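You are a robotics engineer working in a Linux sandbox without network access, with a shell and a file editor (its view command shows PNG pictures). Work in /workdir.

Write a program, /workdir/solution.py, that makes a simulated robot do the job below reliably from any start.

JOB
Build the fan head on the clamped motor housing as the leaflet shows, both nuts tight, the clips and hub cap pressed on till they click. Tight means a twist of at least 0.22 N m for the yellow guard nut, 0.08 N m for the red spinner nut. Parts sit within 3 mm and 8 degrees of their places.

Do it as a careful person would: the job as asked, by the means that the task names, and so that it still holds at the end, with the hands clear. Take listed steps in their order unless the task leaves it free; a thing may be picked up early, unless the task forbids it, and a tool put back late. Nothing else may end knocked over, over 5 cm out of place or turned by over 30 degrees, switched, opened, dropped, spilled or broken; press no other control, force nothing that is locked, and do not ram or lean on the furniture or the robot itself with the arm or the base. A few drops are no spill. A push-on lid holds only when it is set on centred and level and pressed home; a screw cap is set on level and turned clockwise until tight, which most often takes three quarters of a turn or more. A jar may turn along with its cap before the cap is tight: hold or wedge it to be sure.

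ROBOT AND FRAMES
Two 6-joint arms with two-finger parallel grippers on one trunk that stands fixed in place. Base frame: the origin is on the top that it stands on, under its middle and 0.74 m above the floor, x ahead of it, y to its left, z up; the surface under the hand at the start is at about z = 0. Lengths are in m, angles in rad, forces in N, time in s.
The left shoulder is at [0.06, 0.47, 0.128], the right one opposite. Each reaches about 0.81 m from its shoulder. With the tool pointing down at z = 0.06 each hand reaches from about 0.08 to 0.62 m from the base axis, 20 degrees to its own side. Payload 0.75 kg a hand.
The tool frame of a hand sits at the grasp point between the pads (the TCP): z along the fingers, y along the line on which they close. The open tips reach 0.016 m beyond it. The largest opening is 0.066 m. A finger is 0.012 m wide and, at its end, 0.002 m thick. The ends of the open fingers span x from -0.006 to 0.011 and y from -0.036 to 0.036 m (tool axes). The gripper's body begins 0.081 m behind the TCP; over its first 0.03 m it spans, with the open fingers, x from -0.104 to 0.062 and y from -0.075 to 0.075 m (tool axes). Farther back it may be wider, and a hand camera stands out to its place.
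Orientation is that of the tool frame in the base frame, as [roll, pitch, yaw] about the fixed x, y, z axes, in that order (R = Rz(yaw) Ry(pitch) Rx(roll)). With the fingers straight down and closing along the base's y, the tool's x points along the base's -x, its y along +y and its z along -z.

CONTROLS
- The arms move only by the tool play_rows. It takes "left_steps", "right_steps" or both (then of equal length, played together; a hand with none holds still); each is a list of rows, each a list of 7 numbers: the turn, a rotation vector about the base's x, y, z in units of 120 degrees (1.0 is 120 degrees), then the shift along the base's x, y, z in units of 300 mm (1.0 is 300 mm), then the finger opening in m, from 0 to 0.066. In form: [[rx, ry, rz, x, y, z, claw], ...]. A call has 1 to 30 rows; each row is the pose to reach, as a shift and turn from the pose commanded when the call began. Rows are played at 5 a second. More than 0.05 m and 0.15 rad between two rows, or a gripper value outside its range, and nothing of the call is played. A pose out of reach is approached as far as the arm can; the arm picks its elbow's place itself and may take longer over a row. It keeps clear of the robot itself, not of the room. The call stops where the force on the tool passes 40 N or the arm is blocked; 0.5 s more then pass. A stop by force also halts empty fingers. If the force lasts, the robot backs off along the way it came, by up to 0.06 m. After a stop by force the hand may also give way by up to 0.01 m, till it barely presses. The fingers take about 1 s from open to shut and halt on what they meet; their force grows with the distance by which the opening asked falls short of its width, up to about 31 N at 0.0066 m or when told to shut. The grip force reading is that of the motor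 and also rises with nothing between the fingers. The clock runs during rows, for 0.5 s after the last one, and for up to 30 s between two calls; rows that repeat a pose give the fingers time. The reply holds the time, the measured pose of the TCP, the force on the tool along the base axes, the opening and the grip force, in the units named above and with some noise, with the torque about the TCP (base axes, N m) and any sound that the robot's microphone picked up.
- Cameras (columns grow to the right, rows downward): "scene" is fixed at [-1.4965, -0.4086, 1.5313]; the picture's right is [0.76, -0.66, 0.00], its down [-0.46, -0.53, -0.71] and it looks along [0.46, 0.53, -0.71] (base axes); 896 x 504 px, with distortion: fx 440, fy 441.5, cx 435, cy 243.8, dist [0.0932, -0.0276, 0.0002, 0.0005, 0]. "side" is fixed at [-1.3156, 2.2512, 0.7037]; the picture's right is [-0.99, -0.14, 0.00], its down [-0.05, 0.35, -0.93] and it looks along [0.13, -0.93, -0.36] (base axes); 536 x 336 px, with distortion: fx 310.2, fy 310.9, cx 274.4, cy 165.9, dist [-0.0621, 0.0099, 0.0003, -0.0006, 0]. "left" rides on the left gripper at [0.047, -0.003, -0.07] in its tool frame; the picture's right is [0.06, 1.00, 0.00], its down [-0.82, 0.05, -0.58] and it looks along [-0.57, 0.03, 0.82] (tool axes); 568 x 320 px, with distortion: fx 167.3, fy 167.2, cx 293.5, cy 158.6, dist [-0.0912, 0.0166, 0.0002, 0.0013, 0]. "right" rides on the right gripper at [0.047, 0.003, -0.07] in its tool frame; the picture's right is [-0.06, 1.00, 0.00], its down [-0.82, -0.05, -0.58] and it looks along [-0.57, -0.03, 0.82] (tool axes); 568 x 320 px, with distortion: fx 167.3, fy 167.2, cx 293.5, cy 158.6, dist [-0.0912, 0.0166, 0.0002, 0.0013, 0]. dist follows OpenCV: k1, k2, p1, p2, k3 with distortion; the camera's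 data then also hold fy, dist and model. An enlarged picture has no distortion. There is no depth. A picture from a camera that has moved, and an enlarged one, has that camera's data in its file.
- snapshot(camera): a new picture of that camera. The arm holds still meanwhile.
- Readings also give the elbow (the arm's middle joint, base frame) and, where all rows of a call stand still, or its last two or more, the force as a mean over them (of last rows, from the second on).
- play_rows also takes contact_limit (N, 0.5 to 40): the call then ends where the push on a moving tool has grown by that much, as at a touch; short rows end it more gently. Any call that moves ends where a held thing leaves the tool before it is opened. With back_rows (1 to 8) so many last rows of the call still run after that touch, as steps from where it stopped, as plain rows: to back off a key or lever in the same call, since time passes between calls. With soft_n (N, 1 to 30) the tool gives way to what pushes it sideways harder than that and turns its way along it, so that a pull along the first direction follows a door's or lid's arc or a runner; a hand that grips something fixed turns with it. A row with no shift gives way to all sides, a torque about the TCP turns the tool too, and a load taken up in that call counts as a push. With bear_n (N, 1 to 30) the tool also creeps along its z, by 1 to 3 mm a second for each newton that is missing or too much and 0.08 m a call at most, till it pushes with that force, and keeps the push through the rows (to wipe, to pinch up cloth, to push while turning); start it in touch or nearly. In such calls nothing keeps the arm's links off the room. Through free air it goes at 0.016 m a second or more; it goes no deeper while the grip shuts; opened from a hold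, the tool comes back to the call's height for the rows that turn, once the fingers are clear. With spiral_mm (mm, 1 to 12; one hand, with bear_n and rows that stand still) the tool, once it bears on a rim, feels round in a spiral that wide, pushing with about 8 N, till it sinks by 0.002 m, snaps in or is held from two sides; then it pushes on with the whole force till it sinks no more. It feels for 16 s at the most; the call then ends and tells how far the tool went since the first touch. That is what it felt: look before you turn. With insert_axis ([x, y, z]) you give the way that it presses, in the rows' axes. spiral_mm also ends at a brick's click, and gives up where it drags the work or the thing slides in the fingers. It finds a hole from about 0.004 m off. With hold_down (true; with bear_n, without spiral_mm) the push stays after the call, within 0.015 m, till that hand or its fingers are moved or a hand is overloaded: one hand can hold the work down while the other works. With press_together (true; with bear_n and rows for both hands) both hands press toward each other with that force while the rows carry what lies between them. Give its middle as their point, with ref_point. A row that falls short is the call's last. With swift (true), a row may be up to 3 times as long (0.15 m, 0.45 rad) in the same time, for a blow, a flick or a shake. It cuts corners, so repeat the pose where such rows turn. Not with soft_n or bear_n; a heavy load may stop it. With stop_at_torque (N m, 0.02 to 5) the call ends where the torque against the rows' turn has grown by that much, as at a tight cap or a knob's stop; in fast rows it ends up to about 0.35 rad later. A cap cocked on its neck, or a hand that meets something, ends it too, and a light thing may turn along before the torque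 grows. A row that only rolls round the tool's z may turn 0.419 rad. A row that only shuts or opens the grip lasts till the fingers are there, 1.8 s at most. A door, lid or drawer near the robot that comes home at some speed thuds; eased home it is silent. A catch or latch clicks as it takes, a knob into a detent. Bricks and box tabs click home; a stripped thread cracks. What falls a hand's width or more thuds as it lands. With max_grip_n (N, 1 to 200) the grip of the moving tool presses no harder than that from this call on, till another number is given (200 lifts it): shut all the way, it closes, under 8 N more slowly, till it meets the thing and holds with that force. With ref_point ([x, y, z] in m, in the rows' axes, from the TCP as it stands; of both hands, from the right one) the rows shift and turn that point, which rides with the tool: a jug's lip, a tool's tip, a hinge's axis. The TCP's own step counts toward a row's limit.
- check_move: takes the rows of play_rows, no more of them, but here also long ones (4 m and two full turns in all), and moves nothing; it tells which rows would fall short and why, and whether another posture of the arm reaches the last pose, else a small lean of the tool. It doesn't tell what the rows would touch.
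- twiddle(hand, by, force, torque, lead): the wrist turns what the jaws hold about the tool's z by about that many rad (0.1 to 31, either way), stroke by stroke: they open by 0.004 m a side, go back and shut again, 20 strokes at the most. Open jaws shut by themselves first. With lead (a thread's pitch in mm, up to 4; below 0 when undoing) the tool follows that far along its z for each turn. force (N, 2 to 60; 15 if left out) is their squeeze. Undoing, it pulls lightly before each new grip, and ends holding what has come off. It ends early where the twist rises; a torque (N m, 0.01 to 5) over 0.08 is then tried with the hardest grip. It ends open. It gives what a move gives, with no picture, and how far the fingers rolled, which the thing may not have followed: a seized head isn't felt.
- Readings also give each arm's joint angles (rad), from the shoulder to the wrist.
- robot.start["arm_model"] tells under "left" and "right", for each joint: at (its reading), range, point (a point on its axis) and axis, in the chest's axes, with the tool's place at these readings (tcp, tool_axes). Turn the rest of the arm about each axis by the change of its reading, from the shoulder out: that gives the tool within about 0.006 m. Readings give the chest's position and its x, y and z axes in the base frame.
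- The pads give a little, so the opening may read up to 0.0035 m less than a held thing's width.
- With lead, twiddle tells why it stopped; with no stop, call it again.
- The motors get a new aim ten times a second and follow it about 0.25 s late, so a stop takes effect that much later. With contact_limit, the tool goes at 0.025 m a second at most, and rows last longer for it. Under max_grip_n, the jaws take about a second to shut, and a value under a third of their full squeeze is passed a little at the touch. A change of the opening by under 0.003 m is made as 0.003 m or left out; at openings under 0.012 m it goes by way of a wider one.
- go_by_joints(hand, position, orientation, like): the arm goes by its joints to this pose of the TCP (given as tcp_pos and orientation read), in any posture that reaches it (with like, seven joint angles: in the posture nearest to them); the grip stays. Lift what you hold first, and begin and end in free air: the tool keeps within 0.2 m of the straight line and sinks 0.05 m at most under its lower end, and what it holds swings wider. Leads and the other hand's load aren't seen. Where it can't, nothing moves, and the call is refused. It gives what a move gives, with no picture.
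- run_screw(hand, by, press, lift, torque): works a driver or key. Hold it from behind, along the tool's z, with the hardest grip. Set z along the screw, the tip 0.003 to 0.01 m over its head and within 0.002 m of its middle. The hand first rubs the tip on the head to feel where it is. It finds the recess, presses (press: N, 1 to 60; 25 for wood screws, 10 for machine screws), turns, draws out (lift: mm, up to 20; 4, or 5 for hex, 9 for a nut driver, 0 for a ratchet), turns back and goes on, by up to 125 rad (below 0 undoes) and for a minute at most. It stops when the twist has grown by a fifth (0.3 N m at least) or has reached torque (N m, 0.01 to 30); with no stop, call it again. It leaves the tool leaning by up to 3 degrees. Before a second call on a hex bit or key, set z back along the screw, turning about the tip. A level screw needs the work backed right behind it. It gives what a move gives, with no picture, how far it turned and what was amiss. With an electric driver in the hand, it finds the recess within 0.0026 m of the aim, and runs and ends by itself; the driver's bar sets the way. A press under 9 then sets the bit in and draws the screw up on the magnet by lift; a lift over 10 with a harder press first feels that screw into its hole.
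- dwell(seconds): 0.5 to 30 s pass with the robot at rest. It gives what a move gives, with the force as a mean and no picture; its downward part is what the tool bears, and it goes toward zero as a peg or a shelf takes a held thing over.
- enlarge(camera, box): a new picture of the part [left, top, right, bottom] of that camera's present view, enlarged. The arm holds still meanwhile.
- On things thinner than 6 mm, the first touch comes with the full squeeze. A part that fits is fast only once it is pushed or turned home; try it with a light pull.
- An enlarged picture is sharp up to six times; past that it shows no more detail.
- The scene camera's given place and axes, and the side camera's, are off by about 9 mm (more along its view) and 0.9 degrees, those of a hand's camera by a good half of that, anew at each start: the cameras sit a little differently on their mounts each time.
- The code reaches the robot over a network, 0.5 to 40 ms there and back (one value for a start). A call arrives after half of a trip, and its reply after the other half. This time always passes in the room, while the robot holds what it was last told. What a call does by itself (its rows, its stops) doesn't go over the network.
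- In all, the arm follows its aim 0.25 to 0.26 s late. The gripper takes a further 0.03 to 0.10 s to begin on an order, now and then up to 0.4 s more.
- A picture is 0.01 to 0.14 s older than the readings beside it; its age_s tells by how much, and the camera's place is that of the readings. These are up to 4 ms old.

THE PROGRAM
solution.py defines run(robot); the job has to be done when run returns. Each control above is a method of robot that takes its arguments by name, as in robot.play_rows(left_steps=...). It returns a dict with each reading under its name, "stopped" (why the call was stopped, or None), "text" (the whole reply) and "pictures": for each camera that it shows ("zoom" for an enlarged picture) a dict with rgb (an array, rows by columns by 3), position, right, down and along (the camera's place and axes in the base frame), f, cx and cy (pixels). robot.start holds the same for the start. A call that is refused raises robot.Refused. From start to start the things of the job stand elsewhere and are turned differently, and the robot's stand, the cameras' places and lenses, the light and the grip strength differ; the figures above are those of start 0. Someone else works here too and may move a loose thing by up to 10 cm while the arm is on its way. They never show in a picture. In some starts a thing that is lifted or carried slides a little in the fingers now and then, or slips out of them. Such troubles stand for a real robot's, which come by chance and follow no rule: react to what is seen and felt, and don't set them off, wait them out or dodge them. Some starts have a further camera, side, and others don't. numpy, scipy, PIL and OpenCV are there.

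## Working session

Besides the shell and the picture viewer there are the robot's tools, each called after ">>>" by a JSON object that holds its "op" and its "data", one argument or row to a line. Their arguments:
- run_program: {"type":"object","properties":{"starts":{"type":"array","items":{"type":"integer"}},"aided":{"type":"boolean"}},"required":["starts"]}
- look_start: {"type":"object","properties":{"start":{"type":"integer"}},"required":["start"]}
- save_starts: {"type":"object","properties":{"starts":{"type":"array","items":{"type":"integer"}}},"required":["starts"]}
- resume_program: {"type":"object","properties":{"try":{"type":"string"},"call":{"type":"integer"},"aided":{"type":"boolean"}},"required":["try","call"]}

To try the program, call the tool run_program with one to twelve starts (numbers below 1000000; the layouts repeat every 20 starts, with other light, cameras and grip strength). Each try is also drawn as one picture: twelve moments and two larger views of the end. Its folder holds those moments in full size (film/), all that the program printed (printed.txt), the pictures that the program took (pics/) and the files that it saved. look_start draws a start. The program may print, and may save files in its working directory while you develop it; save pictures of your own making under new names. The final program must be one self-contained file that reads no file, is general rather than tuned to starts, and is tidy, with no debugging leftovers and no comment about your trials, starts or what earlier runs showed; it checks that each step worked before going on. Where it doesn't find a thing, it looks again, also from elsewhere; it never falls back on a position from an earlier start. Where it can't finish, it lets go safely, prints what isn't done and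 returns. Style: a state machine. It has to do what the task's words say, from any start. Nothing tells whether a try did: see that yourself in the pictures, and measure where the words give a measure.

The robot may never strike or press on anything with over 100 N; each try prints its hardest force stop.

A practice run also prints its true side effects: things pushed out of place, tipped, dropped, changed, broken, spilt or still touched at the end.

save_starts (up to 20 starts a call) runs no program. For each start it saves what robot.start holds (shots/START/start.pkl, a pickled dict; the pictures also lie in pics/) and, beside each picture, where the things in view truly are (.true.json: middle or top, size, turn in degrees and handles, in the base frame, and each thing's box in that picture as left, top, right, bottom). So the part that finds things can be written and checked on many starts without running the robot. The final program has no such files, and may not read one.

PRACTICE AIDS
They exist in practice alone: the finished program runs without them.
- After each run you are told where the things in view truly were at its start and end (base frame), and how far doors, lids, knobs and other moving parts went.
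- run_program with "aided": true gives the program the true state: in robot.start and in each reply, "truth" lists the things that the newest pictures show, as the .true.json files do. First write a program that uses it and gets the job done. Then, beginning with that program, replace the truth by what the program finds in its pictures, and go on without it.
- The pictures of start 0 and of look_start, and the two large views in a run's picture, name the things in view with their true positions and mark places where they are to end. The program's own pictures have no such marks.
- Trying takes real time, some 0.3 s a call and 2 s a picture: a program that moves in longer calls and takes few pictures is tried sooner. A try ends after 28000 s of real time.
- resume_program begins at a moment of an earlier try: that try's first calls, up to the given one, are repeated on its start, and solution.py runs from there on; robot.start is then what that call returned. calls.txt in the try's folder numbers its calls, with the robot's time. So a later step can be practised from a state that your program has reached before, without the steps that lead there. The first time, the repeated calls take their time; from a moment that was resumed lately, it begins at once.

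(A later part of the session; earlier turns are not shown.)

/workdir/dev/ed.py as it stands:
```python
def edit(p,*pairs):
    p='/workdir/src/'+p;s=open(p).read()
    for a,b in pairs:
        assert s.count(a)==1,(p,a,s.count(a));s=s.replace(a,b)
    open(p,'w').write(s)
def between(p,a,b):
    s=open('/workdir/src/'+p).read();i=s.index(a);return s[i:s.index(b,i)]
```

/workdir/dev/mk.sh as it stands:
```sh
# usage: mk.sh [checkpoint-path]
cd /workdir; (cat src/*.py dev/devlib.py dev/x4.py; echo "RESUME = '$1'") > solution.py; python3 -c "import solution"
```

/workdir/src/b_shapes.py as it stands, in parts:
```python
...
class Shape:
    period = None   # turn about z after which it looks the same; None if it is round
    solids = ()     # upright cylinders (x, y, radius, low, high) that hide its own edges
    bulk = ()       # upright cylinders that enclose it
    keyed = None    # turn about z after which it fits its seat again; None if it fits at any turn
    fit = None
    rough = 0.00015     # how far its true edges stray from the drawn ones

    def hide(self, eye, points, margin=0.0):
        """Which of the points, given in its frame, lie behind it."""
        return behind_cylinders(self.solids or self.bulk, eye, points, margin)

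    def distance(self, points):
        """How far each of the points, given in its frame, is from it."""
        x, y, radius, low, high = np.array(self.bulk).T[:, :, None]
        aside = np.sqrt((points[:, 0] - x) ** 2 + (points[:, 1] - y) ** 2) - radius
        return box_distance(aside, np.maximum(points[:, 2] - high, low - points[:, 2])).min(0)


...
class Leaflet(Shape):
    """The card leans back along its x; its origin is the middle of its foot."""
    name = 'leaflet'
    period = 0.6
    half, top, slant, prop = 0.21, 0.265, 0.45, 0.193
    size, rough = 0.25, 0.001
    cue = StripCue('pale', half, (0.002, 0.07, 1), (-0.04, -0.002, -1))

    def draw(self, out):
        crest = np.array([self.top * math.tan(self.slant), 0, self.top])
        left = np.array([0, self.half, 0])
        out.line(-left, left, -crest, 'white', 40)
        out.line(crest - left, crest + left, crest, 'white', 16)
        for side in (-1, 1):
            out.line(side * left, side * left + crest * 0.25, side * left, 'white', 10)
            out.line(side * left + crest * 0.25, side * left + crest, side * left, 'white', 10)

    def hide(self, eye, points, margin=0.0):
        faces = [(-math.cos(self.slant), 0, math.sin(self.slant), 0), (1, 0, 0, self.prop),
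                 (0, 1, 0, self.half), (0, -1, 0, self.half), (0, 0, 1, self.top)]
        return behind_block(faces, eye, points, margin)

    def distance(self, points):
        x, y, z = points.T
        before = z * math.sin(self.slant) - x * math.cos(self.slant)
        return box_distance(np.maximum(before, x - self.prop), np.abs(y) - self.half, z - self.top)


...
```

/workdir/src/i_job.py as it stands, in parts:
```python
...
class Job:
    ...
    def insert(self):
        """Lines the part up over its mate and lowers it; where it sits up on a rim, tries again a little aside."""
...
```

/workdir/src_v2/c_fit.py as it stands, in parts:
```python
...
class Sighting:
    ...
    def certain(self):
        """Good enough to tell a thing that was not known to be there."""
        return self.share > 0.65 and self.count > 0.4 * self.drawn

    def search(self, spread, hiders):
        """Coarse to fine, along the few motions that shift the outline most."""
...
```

View /workdir/dev/a.png

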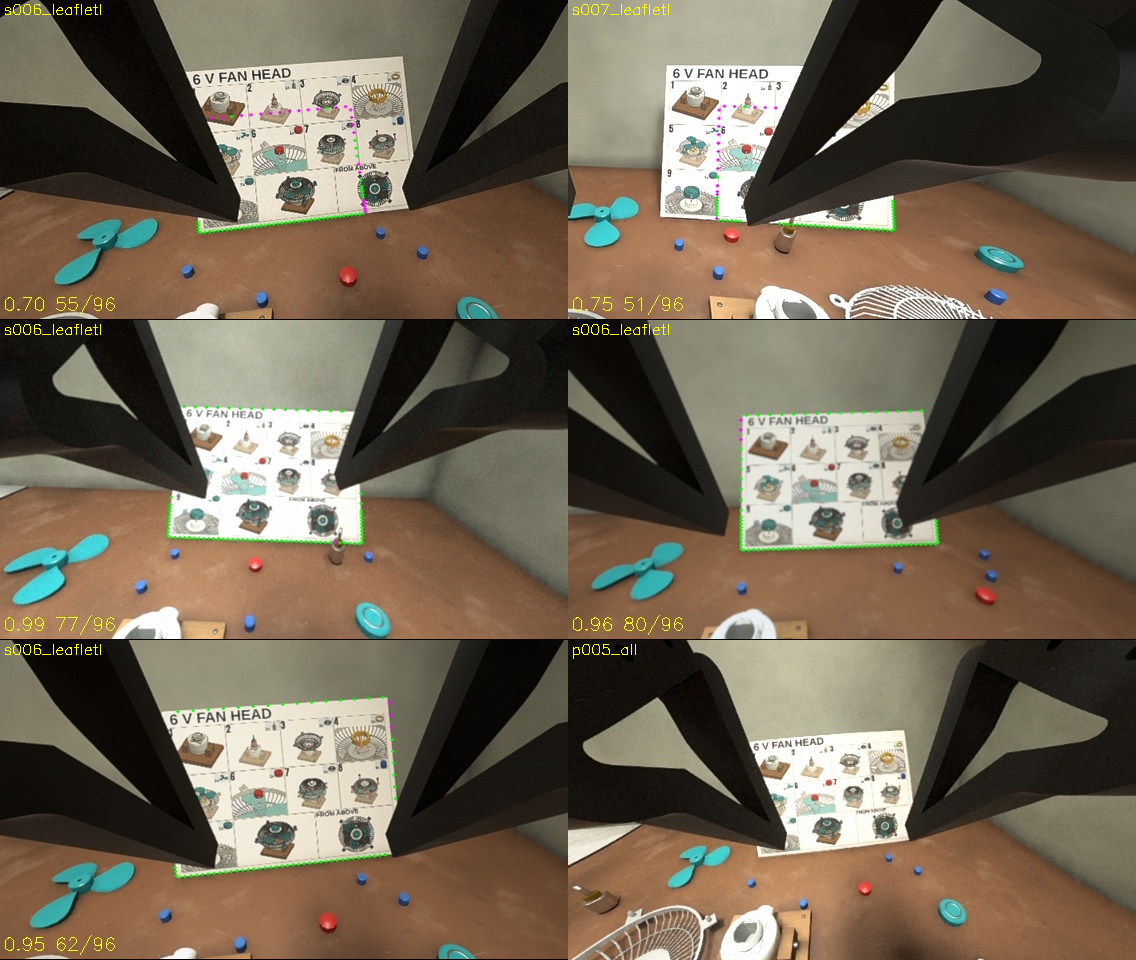

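```bash
cd /workdir && python3 - <<'E'
import sys
sys.path.insert(0,'/workdir/dev')
from ed import *
edit('b_shapes.py',("    rough = 0.00015     # how far its true edges stray from the drawn ones\n","    rough = 0.00015     # how far its true edges stray from the drawn ones\n    sure = 0.65         # the share of its edges that has to fit for it to be known by them\n"),
("    size, rough = 0.25, 0.001\n","    size, rough, sure = 0.25, 0.001, 0.82\n"))
edit('c_fit.py',("        return self.share > 0.65 and self.count","        return self.share > self.shape.sure and self.count"))
E
sh dev/mk.sh; grep -h "spot " runs/04[2345]*/log.txt | python3 -c "
import sys,re,collections
import numpy as np
D=collections.defaultdict(list)
for l in sys.stdin:
    m=re.search(r'spot ([a-z ]+?) ((?:\d\.\d\d )+)n (\d+)/(\d+)',l)
    if m: D[m[1]].append((max(map(float,m[2].split())),int(m[3])/max(int(m[4]),1)))
for k,v in D.items():
    v=np.array(v);print('%-20s'%k,np.histogram(v[v[:,1]>0.4,0],np.r_[np.arange(0.4,1.0,0.05),1.01])[0])
print(np.arange(0.4,1.0,0.05).round(2))
"
```

```text
leaflet              [ 0  0  0  0  2  0  1  1  0  8 18 18]
motor housing        [ 2  2  1  0  1  0  0  0  3  5 17 23]
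white front guard    [ 0  0  1  2  0  0  0  0  0  3  3 44]
grey rear guard      [ 1  0  1  0  0  0  0  1  0  0  0 50]
teal rotor           [ 0  0  0  0  0  0  0  0  0  5 16 29]
fan motor            [ 0  0  0  0  0  1  1  3  6 14 16  6]
red spinner nut      [ 0  0  0  0  0  0  3  0  0  2 14 29]
blue guard clip      [ 2  0  0  0  0  0  0  5 22 90 75 12]
yellow guard nut     [ 0  0  0  0  0  0  0  1  3 12 16 19]
teal hub cap         [ 0  0  0  0  0  0  2 13 12 14  6  0]
[0.4  0.45 0.5  0.55 0.6  0.65 0.7  0.75 0.8  0.85 0.9  0.95]
```

```bash
cd /workdir/runs && for f in $(grep -l "held thing left" */log.txt); do n=$(grep -n "held thing left" $f | cut -d: -f1); for k in $n; do echo "$f $(head -$k $f | grep 'STATE' | tail -1 | cut -c1-50) | $(sed -n ${k}p $f | grep -o 'row [0-9]*') | $(tail -n +$k $f | grep -m1 'push 0' | grep -o 'at \[[^]]*\]')"; done; done; ls | sed 's/.*start//' | sort -un | wc -l
```

```text
030_start42/log.txt [78 79] STATE carry fan motor | row 6 | 
034_start48/log.txt [476 914] STATE release blue guard clip | row 2 | 
036_start64/log.txt [493 906] STATE press blue guard clip | row 2 | 
036_start66/log.txt [147 211] STATE lift grey rear guard | row 8 | 
042_start87/log.txt [70 89] STATE lift fan motor | row 5 | at [292.7 356.9  72.3]
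042_start87/log.txt [228 404] STATE carry teal rotor | row 9 | at [462.7 251.5 169.5]
043_start95/log.txt [204 344] STATE insert teal rotor | row 1 | at [313.1  28.3 163.5]
043_start96/log.txt [371 702] STATE carry white front guard | row 5 | at [ 229.7 -242.   150.9]
044_start100/log.txt [237 396] STATE lift teal rotor | row 7 | at [402.4 194.3  46.9]
044_start101/log.txt [362 706] STATE carry white front guard | row 6 | at [ 363.4 -236.6  149.7]
044_start110/log.txt [193 334] STATE lift teal rotor | row 7 | at [564.1 230.   49.1]
90
```

```bash
cd /workdir && cp -r src src_v3 && cat runs/04[2345]*/log.txt | grep REPLY | sed -E 's/^\[[0-9 ]*\] //; s/row [0-9]+ \((left|right) hand\)//; s/[0-9.]+/N/g' | cut -c1-110 | sort | uniq -c | sort -rn | head
```

```text
    218 REPLY play_rows None snap []
     91 REPLY play_rows stopped in : the torque grew by the amount asked; the commanded pose is now the measured one N
     16 REPLY play_rows stopped in : the force on the tool passed its limit at N N (the readings are from after the st
      6 REPLY play_rows stopped in : the held thing left the tool; the commanded pose is now the measured one None []
      1 REPLY play_rows stopped in : the held thing left the tool; the commanded pose is now the measured one thud []
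```

>>> {"op": "run_program", "data": {
  "starts": [123,124,125,126,127,128,129,130,131,132,133,134]
}}

```text
start 123: the program ran to its end; ended at 974 s after 529 calls; force stops 1, the hardest at 40 N; side effects: none; picture: runs/046_start123/film.png
truly, at the start (base frame, m): fan motor middle [0.353, 0.388, 0.039], turned 150.0 degrees; grey rear guard middle [0.198, 0.183, 0.022], turned -85.0 degrees; teal rotor middle [0.416, 0.208, 0.01], turned -64.0 degrees; white front guard middle [0.213, -0.157, 0.026], turned 158.0 degrees; yellow guard nut middle [0.507, 0.358, 0.007], turned 177.0 degrees; red spinner nut middle [0.489, 0.03, 0.008], turned -97.0 degrees; teal hub cap middle [0.424, -0.381, 0.007], turned 108.0 degrees; blue guard clip middle [0.41, -0.084, 0.007], turned 87.0 degrees; blue guard clip middle [0.392, -0.161, 0.007], turned 151.0 degrees; blue guard clip middle [0.218, 0.048, 0.007], turned -102.0 degrees; blue guard clip middle [0.456, -0.129, 0.007], turned -9.0 degrees; leaflet middle [0.634, -0.09, 0.133], turned -90.0 degrees
truly, at the end (base frame, m): fan motor middle [0.31, 0.031, 0.087], turned 86.0 degrees; grey rear guard middle [0.309, 0.031, 0.092], turned -90.0 degrees; teal rotor middle [0.305, 0.037, 0.106], turned 166.0 degrees; white front guard middle [0.309, 0.03, 0.127], turned 90.0 degrees; yellow guard nut middle [0.31, 0.03, 0.081], turned 127.0 degrees; teal hub cap middle [0.309, 0.03, 0.148], turned 153.0 degrees; blue guard clip middle [0.233, -0.045, 0.112], turned 114.0 degrees
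verify: the blue guard clip is not home
The fan head is built.

start 124: the program ran to its end; ended at 1009 s after 543 calls; force stops 0; side effects: none; picture: runs/046_start124/film.png
truly, at the start (base frame, m): fan motor middle [0.462, -0.025, 0.039], turned 42.0 degrees; grey rear guard middle [0.214, 0.227, 0.022], turned -33.0 degrees; teal rotor middle [0.541, 0.232, 0.01], turned 170.0 degrees; white front guard middle [0.218, -0.223, 0.026], turned -162.0 degrees; yellow guard nut middle [0.436, 0.392, 0.007], turned -71.0 degrees; red spinner nut middle [0.448, -0.292, 0.008], turned 6.0 degrees; teal hub cap middle [0.489, -0.399, 0.007], turned 29.0 degrees; blue guard clip middle [0.298, -0.055, 0.007], turned 24.0 degrees; blue guard clip middle [0.416, 0.08, 0.007], turned -32.0 degrees; blue guard clip middle [0.36, -0.385, 0.007], turned -150.0 degrees; leaflet middle [0.634, -0.09, 0.133], turned -90.0 degrees
truly, at the end (base frame, m): grey rear guard middle [0.31, 0.03, 0.092], turned -90.0 degrees; teal rotor middle [0.314, 0.037, 0.106], turned 99.0 degrees; white front guard middle [0.309, 0.029, 0.127], turned 90.0 degrees; yellow guard nut middle [0.31, 0.03, 0.081], turned -119.0 degrees; red spinner nut middle [0.31, 0.031, 0.124], turned 47.0 degrees; teal hub cap middle [0.309, 0.029, 0.148], turned 74.0 degrees; blue guard clip middle [0.385, -0.046, 0.112], turned 70.0 degrees; blue guard clip middle [0.385, 0.105, 0.112], turned 160.0 degrees; blue guard clip middle [0.234, 0.105, 0.112], turned -18.0 degrees
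The fan head is built.

start 125: the program ran to its end; ended at 999 s after 551 calls; force stops 0; side effects: none; picture: runs/046_start125/film.png
truly, at the start (base frame, m): fan motor middle [0.38, 0.286, 0.039], turned -108.0 degrees; grey rear guard middle [0.206, 0.245, 0.022], turned -71.0 degrees; teal rotor middle [0.536, 0.348, 0.01], turned -6.0 degrees; white front guard middle [0.329, -0.136, 0.026], turned -79.0 degrees; yellow guard nut middle [0.401, 0.183, 0.007], turned -46.0 degrees; red spinner nut middle [0.381, 0.023, 0.008], turned -96.0 degrees; teal hub cap middle [0.419, -0.382, 0.007], turned 97.0 degrees; blue guard clip middle [0.17, 0.016, 0.007], turned 135.0 degrees; blue guard clip middle [0.341, 0.041, 0.007], turned 23.0 degrees; blue guard clip middle [0.403, -0.322, 0.007], turned -4.0 degrees; blue guard clip middle [0.141, -0.221, 0.007], turned -5.0 degrees; leaflet middle [0.58, -0.06, 0.133], turned -89.0 degrees
truly, at the end (base frame, m): fan motor middle [0.26, 0.03, 0.087], turned -94.0 degrees; grey rear guard middle [0.259, 0.03, 0.092], turned -1.0 degrees; teal rotor middle [0.26, 0.023, 0.106], turned -50.0 degrees; white front guard middle [0.259, 0.029, 0.127], turned -91.0 degrees; yellow guard nut middle [0.26, 0.03, 0.081], turned -79.0 degrees; teal hub cap middle [0.259, 0.029, 0.148], turned 156.0 degrees; blue guard clip middle [0.185, 0.106, 0.112], turned 157.0 degrees; blue guard clip middle [0.183, -0.045, 0.112], turned -160.0 degrees
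verify: the blue guard clip is not home
verify: the blue guard clip is not home
The fan head is built.

start 126: the program ran to its end; ended at 985 s after 544 calls; force stops 0; side effects: none; picture: runs/046_start126/film.png
truly, at the start (base frame, m): fan motor middle [0.388, 0.262, 0.039], turned 109.0 degrees; grey rear guard middle [0.178, 0.159, 0.022], turned 0.0 degrees; teal rotor middle [0.522, 0.259, 0.01], turned -150.0 degrees; white front guard middle [0.253, -0.174, 0.026], turned 68.0 degrees; yellow guard nut middle [0.49, 0.404, 0.007], turned -171.0 degrees; red spinner nut middle [0.458, -0.158, 0.008], turned -112.0 degrees; teal hub cap middle [0.248, -0.396, 0.007], turned -152.0 degrees; blue guard clip middle [0.435, -0.005, 0.007], turned 117.0 degrees; blue guard clip middle [0.474, 0.064, 0.007], turned -28.0 degrees; blue guard clip middle [0.389, 0.012, 0.007], turned -105.0 degrees; leaflet middle [0.636, -0.089, 0.133], turned -90.0 degrees
truly, at the end (base frame, m): fan motor middle [0.31, 0.029, 0.087], turned 86.0 degrees; grey rear guard middle [0.31, 0.03, 0.092], turned 0.0 degrees; teal rotor middle [0.305, 0.035, 0.106], turned 169.0 degrees; white front guard middle [0.309, 0.029, 0.127], turned 90.0 degrees; yellow guard nut middle [0.31, 0.03, 0.081], turned 141.0 degrees; red spinner nut middle [0.31, 0.029, 0.124], turned -106.0 degrees; teal hub cap middle [0.309, 0.029, 0.148], turned 118.0 degrees; blue guard clip middle [0.386, 0.105, 0.112], turned 22.0 degrees; blue guard clip middle [0.235, 0.106, 0.112], turned 10.0 degrees; blue guard clip middle [0.234, -0.046, 0.112], turned -70.0 degrees; blue guard clip middle [0.385, -0.046, 0.112], turned 158.0 degrees
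verify: the blue guard clip is not home
The fan head is built.

start 127: the program ran to its end; ended at 915 s after 494 calls; force stops 0; side effects: none; picture: runs/046_start127/film.png
truly, at the start (base frame, m): fan motor middle [0.29, 0.359, 0.039], turned -180.0 degrees; grey rear guard middle [0.209, 0.167, 0.022], turned -54.0 degrees; teal rotor middle [0.457, 0.248, 0.01], turned -96.0 degrees; white front guard middle [0.132, -0.203, 0.026], turned 4.0 degrees; yellow guard nut middle [0.445, 0.392, 0.007], turned -98.0 degrees; red spinner nut middle [0.493, -0.095, 0.008], turned 39.0 degrees; teal hub cap middle [0.296, -0.428, 0.007], turned -153.0 degrees; blue guard clip middle [0.487, -0.275, 0.007], turned -97.0 degrees; blue guard clip middle [0.418, -0.332, 0.007], turned 162.0 degrees; blue guard clip middle [0.479, 0.014, 0.007], turned 24.0 degrees; blue guard clip middle [0.372, -0.184, 0.007], turned -31.0 degrees; leaflet middle [0.634, -0.14, 0.133], turned -90.0 degrees
truly, at the end (base frame, m): fan motor middle [0.31, -0.021, 0.087], turned -94.0 degrees; grey rear guard middle [0.309, -0.02, 0.092], turned -90.0 degrees; teal rotor middle [0.307, -0.013, 0.106], turned 150.0 degrees; white front guard middle [0.309, -0.019, 0.127], turned 90.0 degrees; yellow guard nut middle [0.31, -0.02, 0.081], turned -159.0 degrees; red spinner nut middle [0.31, -0.021, 0.124], turned 20.0 degrees; teal hub cap middle [0.309, -0.019, 0.148], turned -108.0 degrees; blue guard clip middle [0.386, -0.095, 0.112], turned -49.0 degrees; blue guard clip middle [0.233, 0.055, 0.112], turned 114.0 degrees; blue guard clip middle [0.384, 0.056, 0.112], turned -93.0 degrees; leaflet middle [0.634, -0.14, 0.133], turned -90.0 degrees
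The fan head is built.

start 128: the program ran to its end; ended at 978 s after 544 calls; force stops 0; side effects: none; picture: runs/046_start128/film.png
truly, at the start (base frame, m): fan motor middle [0.481, 0.32, 0.039], turned 31.0 degrees; grey rear guard middle [0.191, 0.078, 0.022], turned 159.0 degrees; teal rotor middle [0.554, 0.216, 0.01], turned 92.0 degrees; white front guard middle [0.282, -0.198, 0.026], turned -120.0 degrees; yellow guard nut middle [0.318, 0.33, 0.007], turned -160.0 degrees; red spinner nut middle [0.442, -0.374, 0.008], turned 125.0 degrees; teal hub cap middle [0.302, -0.368, 0.007], turned 86.0 degrees; blue guard clip middle [0.479, -0.415, 0.007], turned 85.0 degrees; blue guard clip middle [0.488, 0.016, 0.007], turned -146.0 degrees; blue guard clip middle [0.511, -0.263, 0.007], turned 44.0 degrees; leaflet middle [0.679, -0.174, 0.133], turned -92.0 degrees
truly, at the end (base frame, m): fan motor middle [0.36, -0.021, 0.087], turned -94.0 degrees; grey rear guard middle [0.36, -0.02, 0.092], turned 180.0 degrees; teal rotor middle [0.367, -0.019, 0.106], turned 53.0 degrees; white front guard middle [0.36, -0.021, 0.127], turned -90.0 degrees; yellow guard nut middle [0.36, -0.02, 0.081], turned 99.0 degrees; red spinner nut middle [0.36, -0.021, 0.124], turned 151.0 degrees; teal hub cap middle [0.36, -0.021, 0.148], turned 41.0 degrees; blue guard clip middle [0.285, 0.056, 0.112], turned -161.0 degrees; blue guard clip middle [0.437, 0.055, 0.112], turned 65.0 degrees; blue guard clip middle [0.436, -0.096, 0.112], turned -156.0 degrees; leaflet middle [0.679, -0.174, 0.133], turned -92.0 degrees
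verify: the blue guard clip is not home
verify: the blue guard clip is not home
The fan head is built.

start 129: the program ran to its end; ended at 1019 s after 570 calls; force stops 1, the hardest at 40 N; side effects: none; picture: runs/046_start129/film.png
truly, at the start (base frame, m): fan motor middle [0.344, 0.05, 0.039], turned 173.0 degrees; grey rear guard middle [0.048, 0.168, 0.022], turned -179.0 degrees; teal rotor middle [0.473, 0.181, 0.01], turned -10.0 degrees; white front guard middle [0.159, -0.273, 0.026], turned -86.0 degrees; yellow guard nut middle [0.369, 0.422, 0.007], turned 76.0 degrees; red spinner nut middle [0.385, -0.054, 0.008], turned -4.0 degrees; teal hub cap middle [0.379, -0.373, 0.007], turned 162.0 degrees; blue guard clip middle [0.347, -0.1, 0.007], turned 98.0 degrees; blue guard clip middle [0.323, -0.136, 0.007], turned -11.0 degrees; blue guard clip middle [0.287, -0.137, 0.007], turned -120.0 degrees; blue guard clip middle [0.44, -0.272, 0.007], turned 82.0 degrees; leaflet middle [0.584, -0.14, 0.133], turned -90.0 degrees
truly, at the end (base frame, m): fan motor middle [0.26, -0.019, 0.087], turned 86.0 degrees; grey rear guard middle [0.26, -0.02, 0.092], turned -180.0 degrees; teal rotor middle [0.263, -0.026, 0.106], turned -26.0 degrees; white front guard middle [0.261, -0.019, 0.127], turned 0.0 degrees; yellow guard nut middle [0.26, -0.02, 0.081], turned 27.0 degrees; red spinner nut middle [0.26, -0.019, 0.124], turned -101.0 degrees; teal hub cap middle [0.261, -0.019, 0.148], turned -153.0 degrees; blue guard clip middle [0.184, 0.055, 0.112], turned -110.0 degrees; blue guard clip middle [0.184, -0.096, 0.112], turned 4.0 degrees; blue guard clip middle [0.336, -0.096, 0.112], turned 125.0 degrees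; leaflet middle [0.584, -0.14, 0.133], turned -90.0 degrees
lift: the fan motor is not in the fingers
approach: the white front guard is not where it was
verify: the blue guard clip is not home
The fan head is built.

start 130: the program ran to its end; ended at 888 s after 489 calls; force stops 0; side effects: none; picture: runs/046_start130/film.png
truly, at the start (base frame, m): fan motor middle [0.49, -0.003, 0.039], turned 136.0 degrees; grey rear guard middle [0.244, 0.22, 0.022], turned -79.0 degrees; teal rotor middle [0.561, 0.224, 0.01], turned -83.0 degrees; white front guard middle [0.325, -0.198, 0.026], turned -79.0 degrees; yellow guard nut middle [0.516, 0.405, 0.007], turned 178.0 degrees; red spinner nut middle [0.438, 0.168, 0.008], turned 23.0 degrees; teal hub cap middle [0.483, -0.331, 0.007], turned 8.0 degrees; blue guard clip middle [0.173, 0.058, 0.007], turned 81.0 degrees; blue guard clip middle [0.44, -0.422, 0.007], turned -66.0 degrees; blue guard clip middle [0.474, -0.182, 0.007], turned -64.0 degrees; blue guard clip middle [0.414, 0.083, 0.007], turned -3.0 degrees; leaflet middle [0.634, -0.09, 0.133], turned -90.0 degrees
truly, at the end (base frame, m): fan motor middle [0.31, 0.03, 0.087], turned 86.0 degrees; grey rear guard middle [0.31, 0.029, 0.092], turned -90.0 degrees; teal rotor middle [0.303, 0.031, 0.106], turned -148.0 degrees; white front guard middle [0.309, 0.029, 0.127], turned -90.0 degrees; yellow guard nut middle [0.31, 0.03, 0.081], turned 127.0 degrees; red spinner nut middle [0.31, 0.03, 0.124], turned -85.0 degrees; teal hub cap middle [0.309, 0.029, 0.148], turned 50.0 degrees; blue guard clip middle [0.385, 0.105, 0.112], turned -29.0 degrees; blue guard clip middle [0.234, -0.047, 0.112], turned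 -21.0 degrees; blue guard clip middle [0.386, -0.046, 0.112], turned 71.0 degrees; blue guard clip middle [0.234, 0.105, 0.112], turned -4.0 degrees
The fan head is built.

start 131: the program ran to its end; ended at 1000 s after 553 calls; force stops 0; side effects: none; picture: runs/046_start131/film.png
truly, at the start (base frame, m): fan motor middle [0.53, -0.084, 0.039], turned 143.0 degrees; grey rear guard middle [0.279, 0.212, 0.022], turned -10.0 degrees; teal rotor middle [0.584, 0.239, 0.01], turned 63.0 degrees; white front guard middle [0.365, -0.201, 0.026], turned 3.0 degrees; yellow guard nut middle [0.541, 0.427, 0.007], turned 150.0 degrees; red spinner nut middle [0.547, -0.003, 0.008], turned 67.0 degrees; teal hub cap middle [0.53, -0.405, 0.007], turned -147.0 degrees; blue guard clip middle [0.515, 0.089, 0.007], turned -123.0 degrees; blue guard clip middle [0.459, -0.33, 0.007], turned 117.0 degrees; blue guard clip middle [0.464, 0.031, 0.007], turned -170.0 degrees; blue guard clip middle [0.283, -0.333, 0.007], turned 106.0 degrees; leaflet middle [0.685, -0.085, 0.133], turned -90.0 degrees
truly, at the end (base frame, m): fan motor middle [0.36, -0.02, 0.087], turned 86.0 degrees; grey rear guard middle [0.36, -0.02, 0.092], turned 1.0 degrees; teal rotor middle [0.367, -0.02, 0.106], turned 44.0 degrees; white front guard middle [0.36, -0.02, 0.127], turned 1.0 degrees; yellow guard nut middle [0.36, -0.02, 0.081], turned 59.0 degrees; red spinner nut middle [0.36, -0.02, 0.124], turned 37.0 degrees; teal hub cap middle [0.36, -0.02, 0.148], turned -103.0 degrees; blue guard clip middle [0.435, 0.057, 0.112], turned -160.0 degrees; blue guard clip middle [0.437, -0.094, 0.112], turned -109.0 degrees; blue guard clip middle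 [0.283, 0.054, 0.112], turned -156.0 degrees
approach: the blue guard clip is not where it was
verify: the blue guard clip is not home
The fan head is built.

start 132: the program ran to its end; ended at 386 s after 341 calls; force stops 0; side effects: none; picture: runs/046_start132/film.png
truly, at the start (base frame, m): fan motor middle [0.454, -0.064, 0.039], turned 60.0 degrees; grey rear guard middle [0.209, 0.134, 0.022], turned 171.0 degrees; teal rotor middle [0.519, 0.248, 0.01], turned 62.0 degrees; white front guard middle [0.178, -0.19, 0.026], turned -99.0 degrees; yellow guard nut middle [0.317, 0.325, 0.007], turned 152.0 degrees; red spinner nut middle [0.484, 0.097, 0.008], turned 134.0 degrees; teal hub cap middle [0.434, -0.24, 0.007], turned -138.0 degrees; blue guard clip middle [0.382, -0.305, 0.007], turned 130.0 degrees; blue guard clip middle [0.21, -0.406, 0.007], turned 113.0 degrees; blue guard clip middle [0.367, -0.23, 0.007], turned 87.0 degrees; blue guard clip middle [0.431, 0.07, 0.007], turned -72.0 degrees; leaflet middle [0.634, -0.14, 0.133], turned -90.0 degrees
truly, at the end (base frame, m): fan motor middle [0.454, -0.064, 0.039], turned 60.0 degrees; grey rear guard middle [0.209, 0.134, 0.022], turned 171.0 degrees; teal rotor middle [0.519, 0.248, 0.01], turned 62.0 degrees; white front guard middle [0.178, -0.19, 0.026], turned -99.0 degrees; yellow guard nut middle [0.317, 0.325, 0.007], turned 152.0 degrees; red spinner nut middle [0.484, 0.097, 0.008], turned 134.0 degrees; teal hub cap middle [0.434, -0.24, 0.007], turned -138.0 degrees; blue guard clip middle [0.382, -0.305, 0.007], turned 130.0 degrees; blue guard clip middle [0.21, -0.406, 0.007], turned 113.0 degrees; blue guard clip middle [0.367, -0.23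, 0.007], turned 87.0 degrees; blue guard clip middle [0.431, 0.07, 0.007], turned -72.0 degrees; leaflet middle [0.634, -0.14, 0.133], turned -90.0 degrees
survey: the left arm was stopped on its way
survey: the left arm was stopped on its way
survey: the left arm was stopped on its way
survey: the left arm was stopped on its way
survey: the left arm was stopped on its way
survey: the left arm was stopped on its way
Not mounted: fan motor, grey rear guard, yellow guard nut, teal rotor, red spinner nut, white front guard, blue guard clip, blue guard clip, blue guard clip, blue guard clip, teal hub cap

start 133: the program ran to its end; ended at 913 s after 505 calls; force stops 0; side effects: none; picture: runs/046_start133/film.png
truly, at the start (base frame, m): fan motor middle [0.304, -0.118, 0.039], turned -56.0 degrees; grey rear guard middle [0.109, 0.214, 0.022], turned -65.0 degrees; teal rotor middle [0.349, 0.25, 0.01], turned 87.0 degrees; white front guard middle [0.006, -0.2, 0.026], turned -131.0 degrees; yellow guard nut middle [0.251, 0.41, 0.007], turned -136.0 degrees; red spinner nut middle [0.321, -0.169, 0.008], turned 176.0 degrees; teal hub cap middle [0.235, -0.299, 0.007], turned 8.0 degrees; blue guard clip middle [0.353, -0.085, 0.007], turned 151.0 degrees; blue guard clip middle [0.309, -0.273, 0.007], turned -129.0 degrees; blue guard clip middle [0.311, -0.319, 0.007], turned 171.0 degrees; leaflet middle [0.484, -0.14, 0.133], turned -90.0 degrees
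truly, at the end (base frame, m): fan motor middle [0.16, -0.021, 0.087], turned -94.0 degrees; grey rear guard middle [0.161, -0.019, 0.092], turned 0.0 degrees; teal rotor middle [0.168, -0.021, 0.106], turned 36.0 degrees; white front guard middle [0.161, -0.019, 0.127], turned 180.0 degrees; yellow guard nut middle [0.16, -0.02, 0.081], turned 159.0 degrees; red spinner nut middle [0.16, -0.021, 0.124], turned 171.0 degrees; teal hub cap middle [0.161, -0.019, 0.148], turned 38.0 degrees; blue guard clip middle [0.236, -0.095, 0.112], turned -69.0 degrees; blue guard clip middle [0.085, -0.095, 0.112], turned 21.0 degrees; blue guard clip middle [0.236, 0.056, 0.112], turned 116.0 degrees; leaflet middle [0.484, -0.14, 0.133], turned -90.0 degrees
verify: the blue guard clip is not home
The fan head is built.

start 134: the program ran to its end; ended at 1067 s after 591 calls; force stops 0; side effects: none; picture: runs/046_start134/film.png
truly, at the start (base frame, m): fan motor middle [0.611, 0.182, 0.039], turned -144.0 degrees; grey rear guard middle [0.272, 0.248, 0.022], turned -103.0 degrees; teal rotor middle [0.519, 0.405, 0.01], turned 73.0 degrees; white front guard middle [0.257, -0.195, 0.026], turned -70.0 degrees; yellow guard nut middle [0.486, 0.045, 0.007], turned -117.0 degrees; red spinner nut middle [0.465, -0.227, 0.008], turned -83.0 degrees; teal hub cap middle [0.441, -0.441, 0.007], turned -30.0 degrees; blue guard clip middle [0.419, -0.331, 0.007], turned -46.0 degrees; blue guard clip middle [0.494, -0.282, 0.007], turned -28.0 degrees; blue guard clip middle [0.555, -0.299, 0.007], turned -82.0 degrees; blue guard clip middle [0.344, -0.365, 0.007], turned -33.0 degrees; leaflet middle [0.681, -0.149, 0.133], turned -91.0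 degrees
truly, at the end (base frame, m): fan motor middle [0.36, -0.02, 0.087], turned -94.0 degrees; grey rear guard middle [0.359, -0.02, 0.092], turned 180.0 degrees; teal rotor middle [0.367, -0.024, 0.106], turned 9.0 degrees; white front guard middle [0.359, -0.02, 0.127], turned -90.0 degrees; yellow guard nut middle [0.36, -0.02, 0.081], turned 164.0 degrees; red spinner nut middle [0.36, -0.02, 0.124], turned -54.0 degrees; teal hub cap middle [0.359, -0.02, 0.148], turned 73.0 degrees; blue guard clip middle [0.284, 0.056, 0.112], turned 69.0 degrees; blue guard clip middle [0.435, 0.056, 0.112], turned -67.0 degrees
verify: the blue guard clip is not home
approach: the teal hub cap is not where it was
The fan head is built.
```

```bash
cd /workdir; head -c 5000 runs/046_start132/log.txt; echo; cat runs/046_start132/printed.txt | head -30; head -30 runs/046_start132/calls.txt | cut -c1-250
```

```text
[0 0] STATE survey None
[1 0] fingers fingers 1.00 n 69/72 moved [11.6 -4.1 -8.8  8.4  4.2  3.3]
[2 0] fingers fingers 1.00 n 72/72 moved [ 2.8 -5.9 -0.6 -0.2  3.7 -1. ]
[6 6] spot leaflet 0.96 0.97 n 76/96 moved [  6.    9.7  -1.5   4.9  10.7 -39.8]
[7 6] spot motor housing 0.35 0.33 0.21 0.80 0.83 0.35 0.38 0.23 n 34/95 moved [ -0.7   0.2  -3.7   4.   -8.1 -34.8]
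[8 6] spot motor housing 0.17 0.21 0.12 0.15 0.14 0.13 0.21 0.25 n 17/80 moved [   6.3    4.1   -0.4   -1.8   -1.7 -111.7]
[9 6] spot motor housing 0.12 0.10 0.15 0.23 0.11 0.18 0.14 0.17 n 15/83 moved [ 11.5 -15.   -0.7   1.   -4.3  42.7]
[10 6] spot white front guard 0.09 0.08 0.10 0.07 0.10 n 7/154 moved [  -5.6   14.7    0.9   -0.2    2.4 -263.6]
[11 6] spot white front guard 0.06 0.05 0.08 0.07 0.05 n 9/124 moved [-16.2 -54.9   0.9   1.3   1.9 -28.6]
[12 6] spot white front guard 0.08 0.08 0.13 0.15 0.18 n 13/152 moved [  6.    2.7  -6.6 -14.3  -9.8 169.2]
[13 6] spot grey rear guard 0.07 0.10 0.07 0.08 0.05 n 13/220 moved [-21.8  -5.3  -1.5   0.9  -4.4  25.3]
[14 6] spot grey rear guard 0.05 0.06 0.05 0.08 0.09 n 11/220 moved [  1.4 -15.5  -3.7  -7.1  -8.4 295.4]
[15 6] spot grey rear guard 0.05 0.03 0.05 0.05 0.06 n 12/221 moved [ 45.3   9.2   0.6   2.2   2.8 -71.1]
[18 12] spot motor housing 0.17 0.16 0.12 0.13 0.10 0.25 0.18 0.14 n 13/82 moved [ -9.1 -27.    2.8   4.   17.5  -7.5]
[19 12] spot motor housing 0.34 0.22 0.15 0.15 0.40 0.30 0.42 0.28 n 27/83 moved [ -17.4  -10.3   -0.6    7.8   -6.  -415.8]
[20 12] spot motor housing 0.08 0.07 0.06 0.10 0.08 0.12 0.11 0.15 n 9/81 moved [-14.9 -13.3   0.3  -5.6  -1.2 -71.5]
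[21 12] spot white front guard 0.18 0.67 0.67 0.26 0.15 n 97/171 moved [  2.5   4.6  22.2 -34.1  32.  136.2]
[22 12] spot grey rear guard 0.09 0.06 0.07 0.06 0.03 n 10/219 moved [ -3.6   2.6   0.1   0.4   0.3 -65.5]
[23 12] spot grey rear guard 0.06 0.10 0.08 0.06 0.08 n 17/220 moved [ 23.6  -9.1  -0.7   3.6   5.8 167.1]
[26 17] spot motor housing 0.53 0.21 0.15 0.26 0.42 0.17 0.26 0.19 n 34/102 moved [   1.2  -16.7   -0.8    4.6   -0.5 -143.2]
[27 17] spot motor housing 0.20 0.07 0.09 0.22 0.20 0.10 0.06 0.06 n 20/81 moved [  0.    5.2  -1.2   3.8  -2.4 163.8]
[28 17] spot motor housing 0.02 0.05 0.06 0.04 0.06 0.08 0.09 0.04 n 6/86 moved [ 14.2  -6.9  -0.5  -0.7   0.9 -76.2]
[29 17] spot grey rear guard 0.08 0.10 0.11 0.11 0.10 n 15/221 moved [  -5.5    5.1    2.3  -10.1   -2.9 -119. ]
[30 17] spot grey rear guard 0.11 0.14 0.16 0.14 0.17 n 22/219 moved [  4.8  17.7  -0.8   3.3   0.9 -26.4]
[31 17] spot grey rear guard 0.13 0.13 0.16 0.09 0.08 n 29/221 moved [   3.5  -11.3   -1.     3.     1.7 -182.5]
[34 23] spot motor housing 0.33 0.26 0.25 0.25 0.30 0.29 0.29 0.26 n 35/111 moved [  3.2  -0.1  -0.6   5.5  -6.8 205.6]
[35 23] spot motor housing 0.23 0.10 0.10 0.28 0.28 0.08 0.09 0.09 n 22/90 moved [ -6.3  14.9  -1.2   7.7   8.5 341.7]
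[36 23] spot motor housing 0.07 0.08 0.09 0.10 0.13 0.12 0.08 0.13 n 9/100 moved [ -0.8  -5.9   1.6  -3.   -7.3 -83.2]
[37 23] spot grey rear guard 0.14 0.15 0.17 0.15 0.16 n 36/221 moved [ -8.6  17.3  -0.2   0.2  -1.3 -44.7]
[38 23] spot grey rear guard 0.07 0.13 0.12 0.12 0.11 n 25/218 moved [-10.2 -10.6   0.1   0.7   0.9  97.2]
[39 23] spot grey rear guard 0.02 0.02 0.02 0.02 0.02 n 5/218 moved [-3.5 15.3  1.  -1.4 -0.4 -1.7]
[43 33] spot motor housing 0.34 0.35 0.21 0.56 0.96 0.96 0.41 0.27 n 72/106 moved [ -0.2  -0.7  -1.1 -32.7 -10.5  -9.4]
[44 33] spot grey rear guard 0.07 0.10 0.07 0.06 0.07 n 19/219 moved [18.1 71.1  0.4  0.3 -0.9 89.2]
[45 33] spot grey rear guard 0.14 0.07 0.09 0.08 0.13 n 20/221 moved [ 10.8  -8.7   0.    0.5  -1.6 110.8]
[46 33] spot grey rear guard 0.12 0.10 0.10 0.03 0.12 n 18/220 moved [  6.4 -21.8  -0.3   0.    1.3 129.6]
[49 37] spot grey rear guard 0.13 0.15 0.14 0.13 0.14 n 33/232 moved [ 8.   4.3 -0.7 14.4  5.6 89.9]
[50 37] spot grey rear guard 0.18 0.20 0.23 0.19 0.17 n 35/232 moved [ -6.1 -18.2   0.1  17.1   2.7 116.9]
[51 37] spot grey rear guard 0.13 0.13 0.05 0.07 0.13 n 19/220 moved [  20.2   26.3    3.4  -19.6   -8.4 -377.5]
[54 40] spot grey rear guard 0.12 0.06 0.09 0.08 0.07 n 14/219 moved [  -0.7   28.2   -4.1  -28.6    3.5 -103.7]
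[55 40] spot grey rear guard 0.12 0.13 0.11 0.08 0.12 n 15/219 moved [ 15.2  21.5  -7.  -40.8  13.3  -8.7]
[56 40] spot grey rear guard 0.07 0.06 0.07 0.04 0.04 n 11/232 moved [-10.9   9.1   0.2  -0.8   0.4 -25.5]
[59 46] spot grey rear guard 0.33 0.44 0.44 0.38 0.27 n 53/218 moved [  -1.5   -2.3  -10.2   50.7  -27.4 -214.9]
[60 46] spot grey rear guard 0.07 0.04 0.07 0.06 0.05 n 16/219 moved [ 36.3  53.9 -54.  -70.3  15.2   8.3]
[61 46] spot grey rear guard 0.14 0.10 0.11 0.11 0.11 n 26/232 moved [16.8 14.7 -1.6 20.1  7.  47.9]
[64 53] spot grey rear guard 0.11 0.07 0.14 0.12 0.08 n 19/213 moved [-11.2 -23.3   0.6   5.2  -1.4  68.6]
[65 53] spot grey rear guard 0.09 0.05 0.08 0.10 0.11 n 20/232 moved [  -0.3    6.9    2.3  -19.6   36.4 -278.3]
[68 60] spot grey rear guard 0.32 0.38 0.42 0.30 0.25 n 90/220 moved 
survey: the left arm was stopped on its way
survey: the left arm was stopped on its way
survey: the left arm was stopped on its way
survey: the left arm was stopped on its way
survey: the left arm was stopped on its way
survey: the left arm was stopped on its way
Not mounted: fan motor, grey rear guard, yellow guard nut, teal rotor, red spinner nut, white front guard, blue guard clip, blue guard clip, blue guard clip, blue guard clip, teal hub cap
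1 0.1 s enlarge
2 0.2 s enlarge
3 3.8 s play_rows
4 6.1 s play_rows
5 6.2 s snapshot
6 6.3 s enlarge
7 6.5 s enlarge
8 6.9 s enlarge
9 7.2 s enlarge
10 7.5 s enlarge
11 7.8 s enlarge
12 8.0 s enlarge
13 8.3 s enlarge
14 8.5 s enlarge
15 8.7 s enlarge
16 11.5 s play_rows
17 11.6 s snapshot
18 11.8 s enlarge
19 12.1 s enlarge
20 12.6 s enlarge
21 13.1 s enlarge
22 13.6 s enlarge
23 13.9 s enlarge
24 16.8 s play_rows
25 16.8 s snapshot
26 17.0 s enlarge
27 17.3 s enlarge
28 17.7 s enlarge
29 18.1 s enlarge
30 18.5 s enlarge
```

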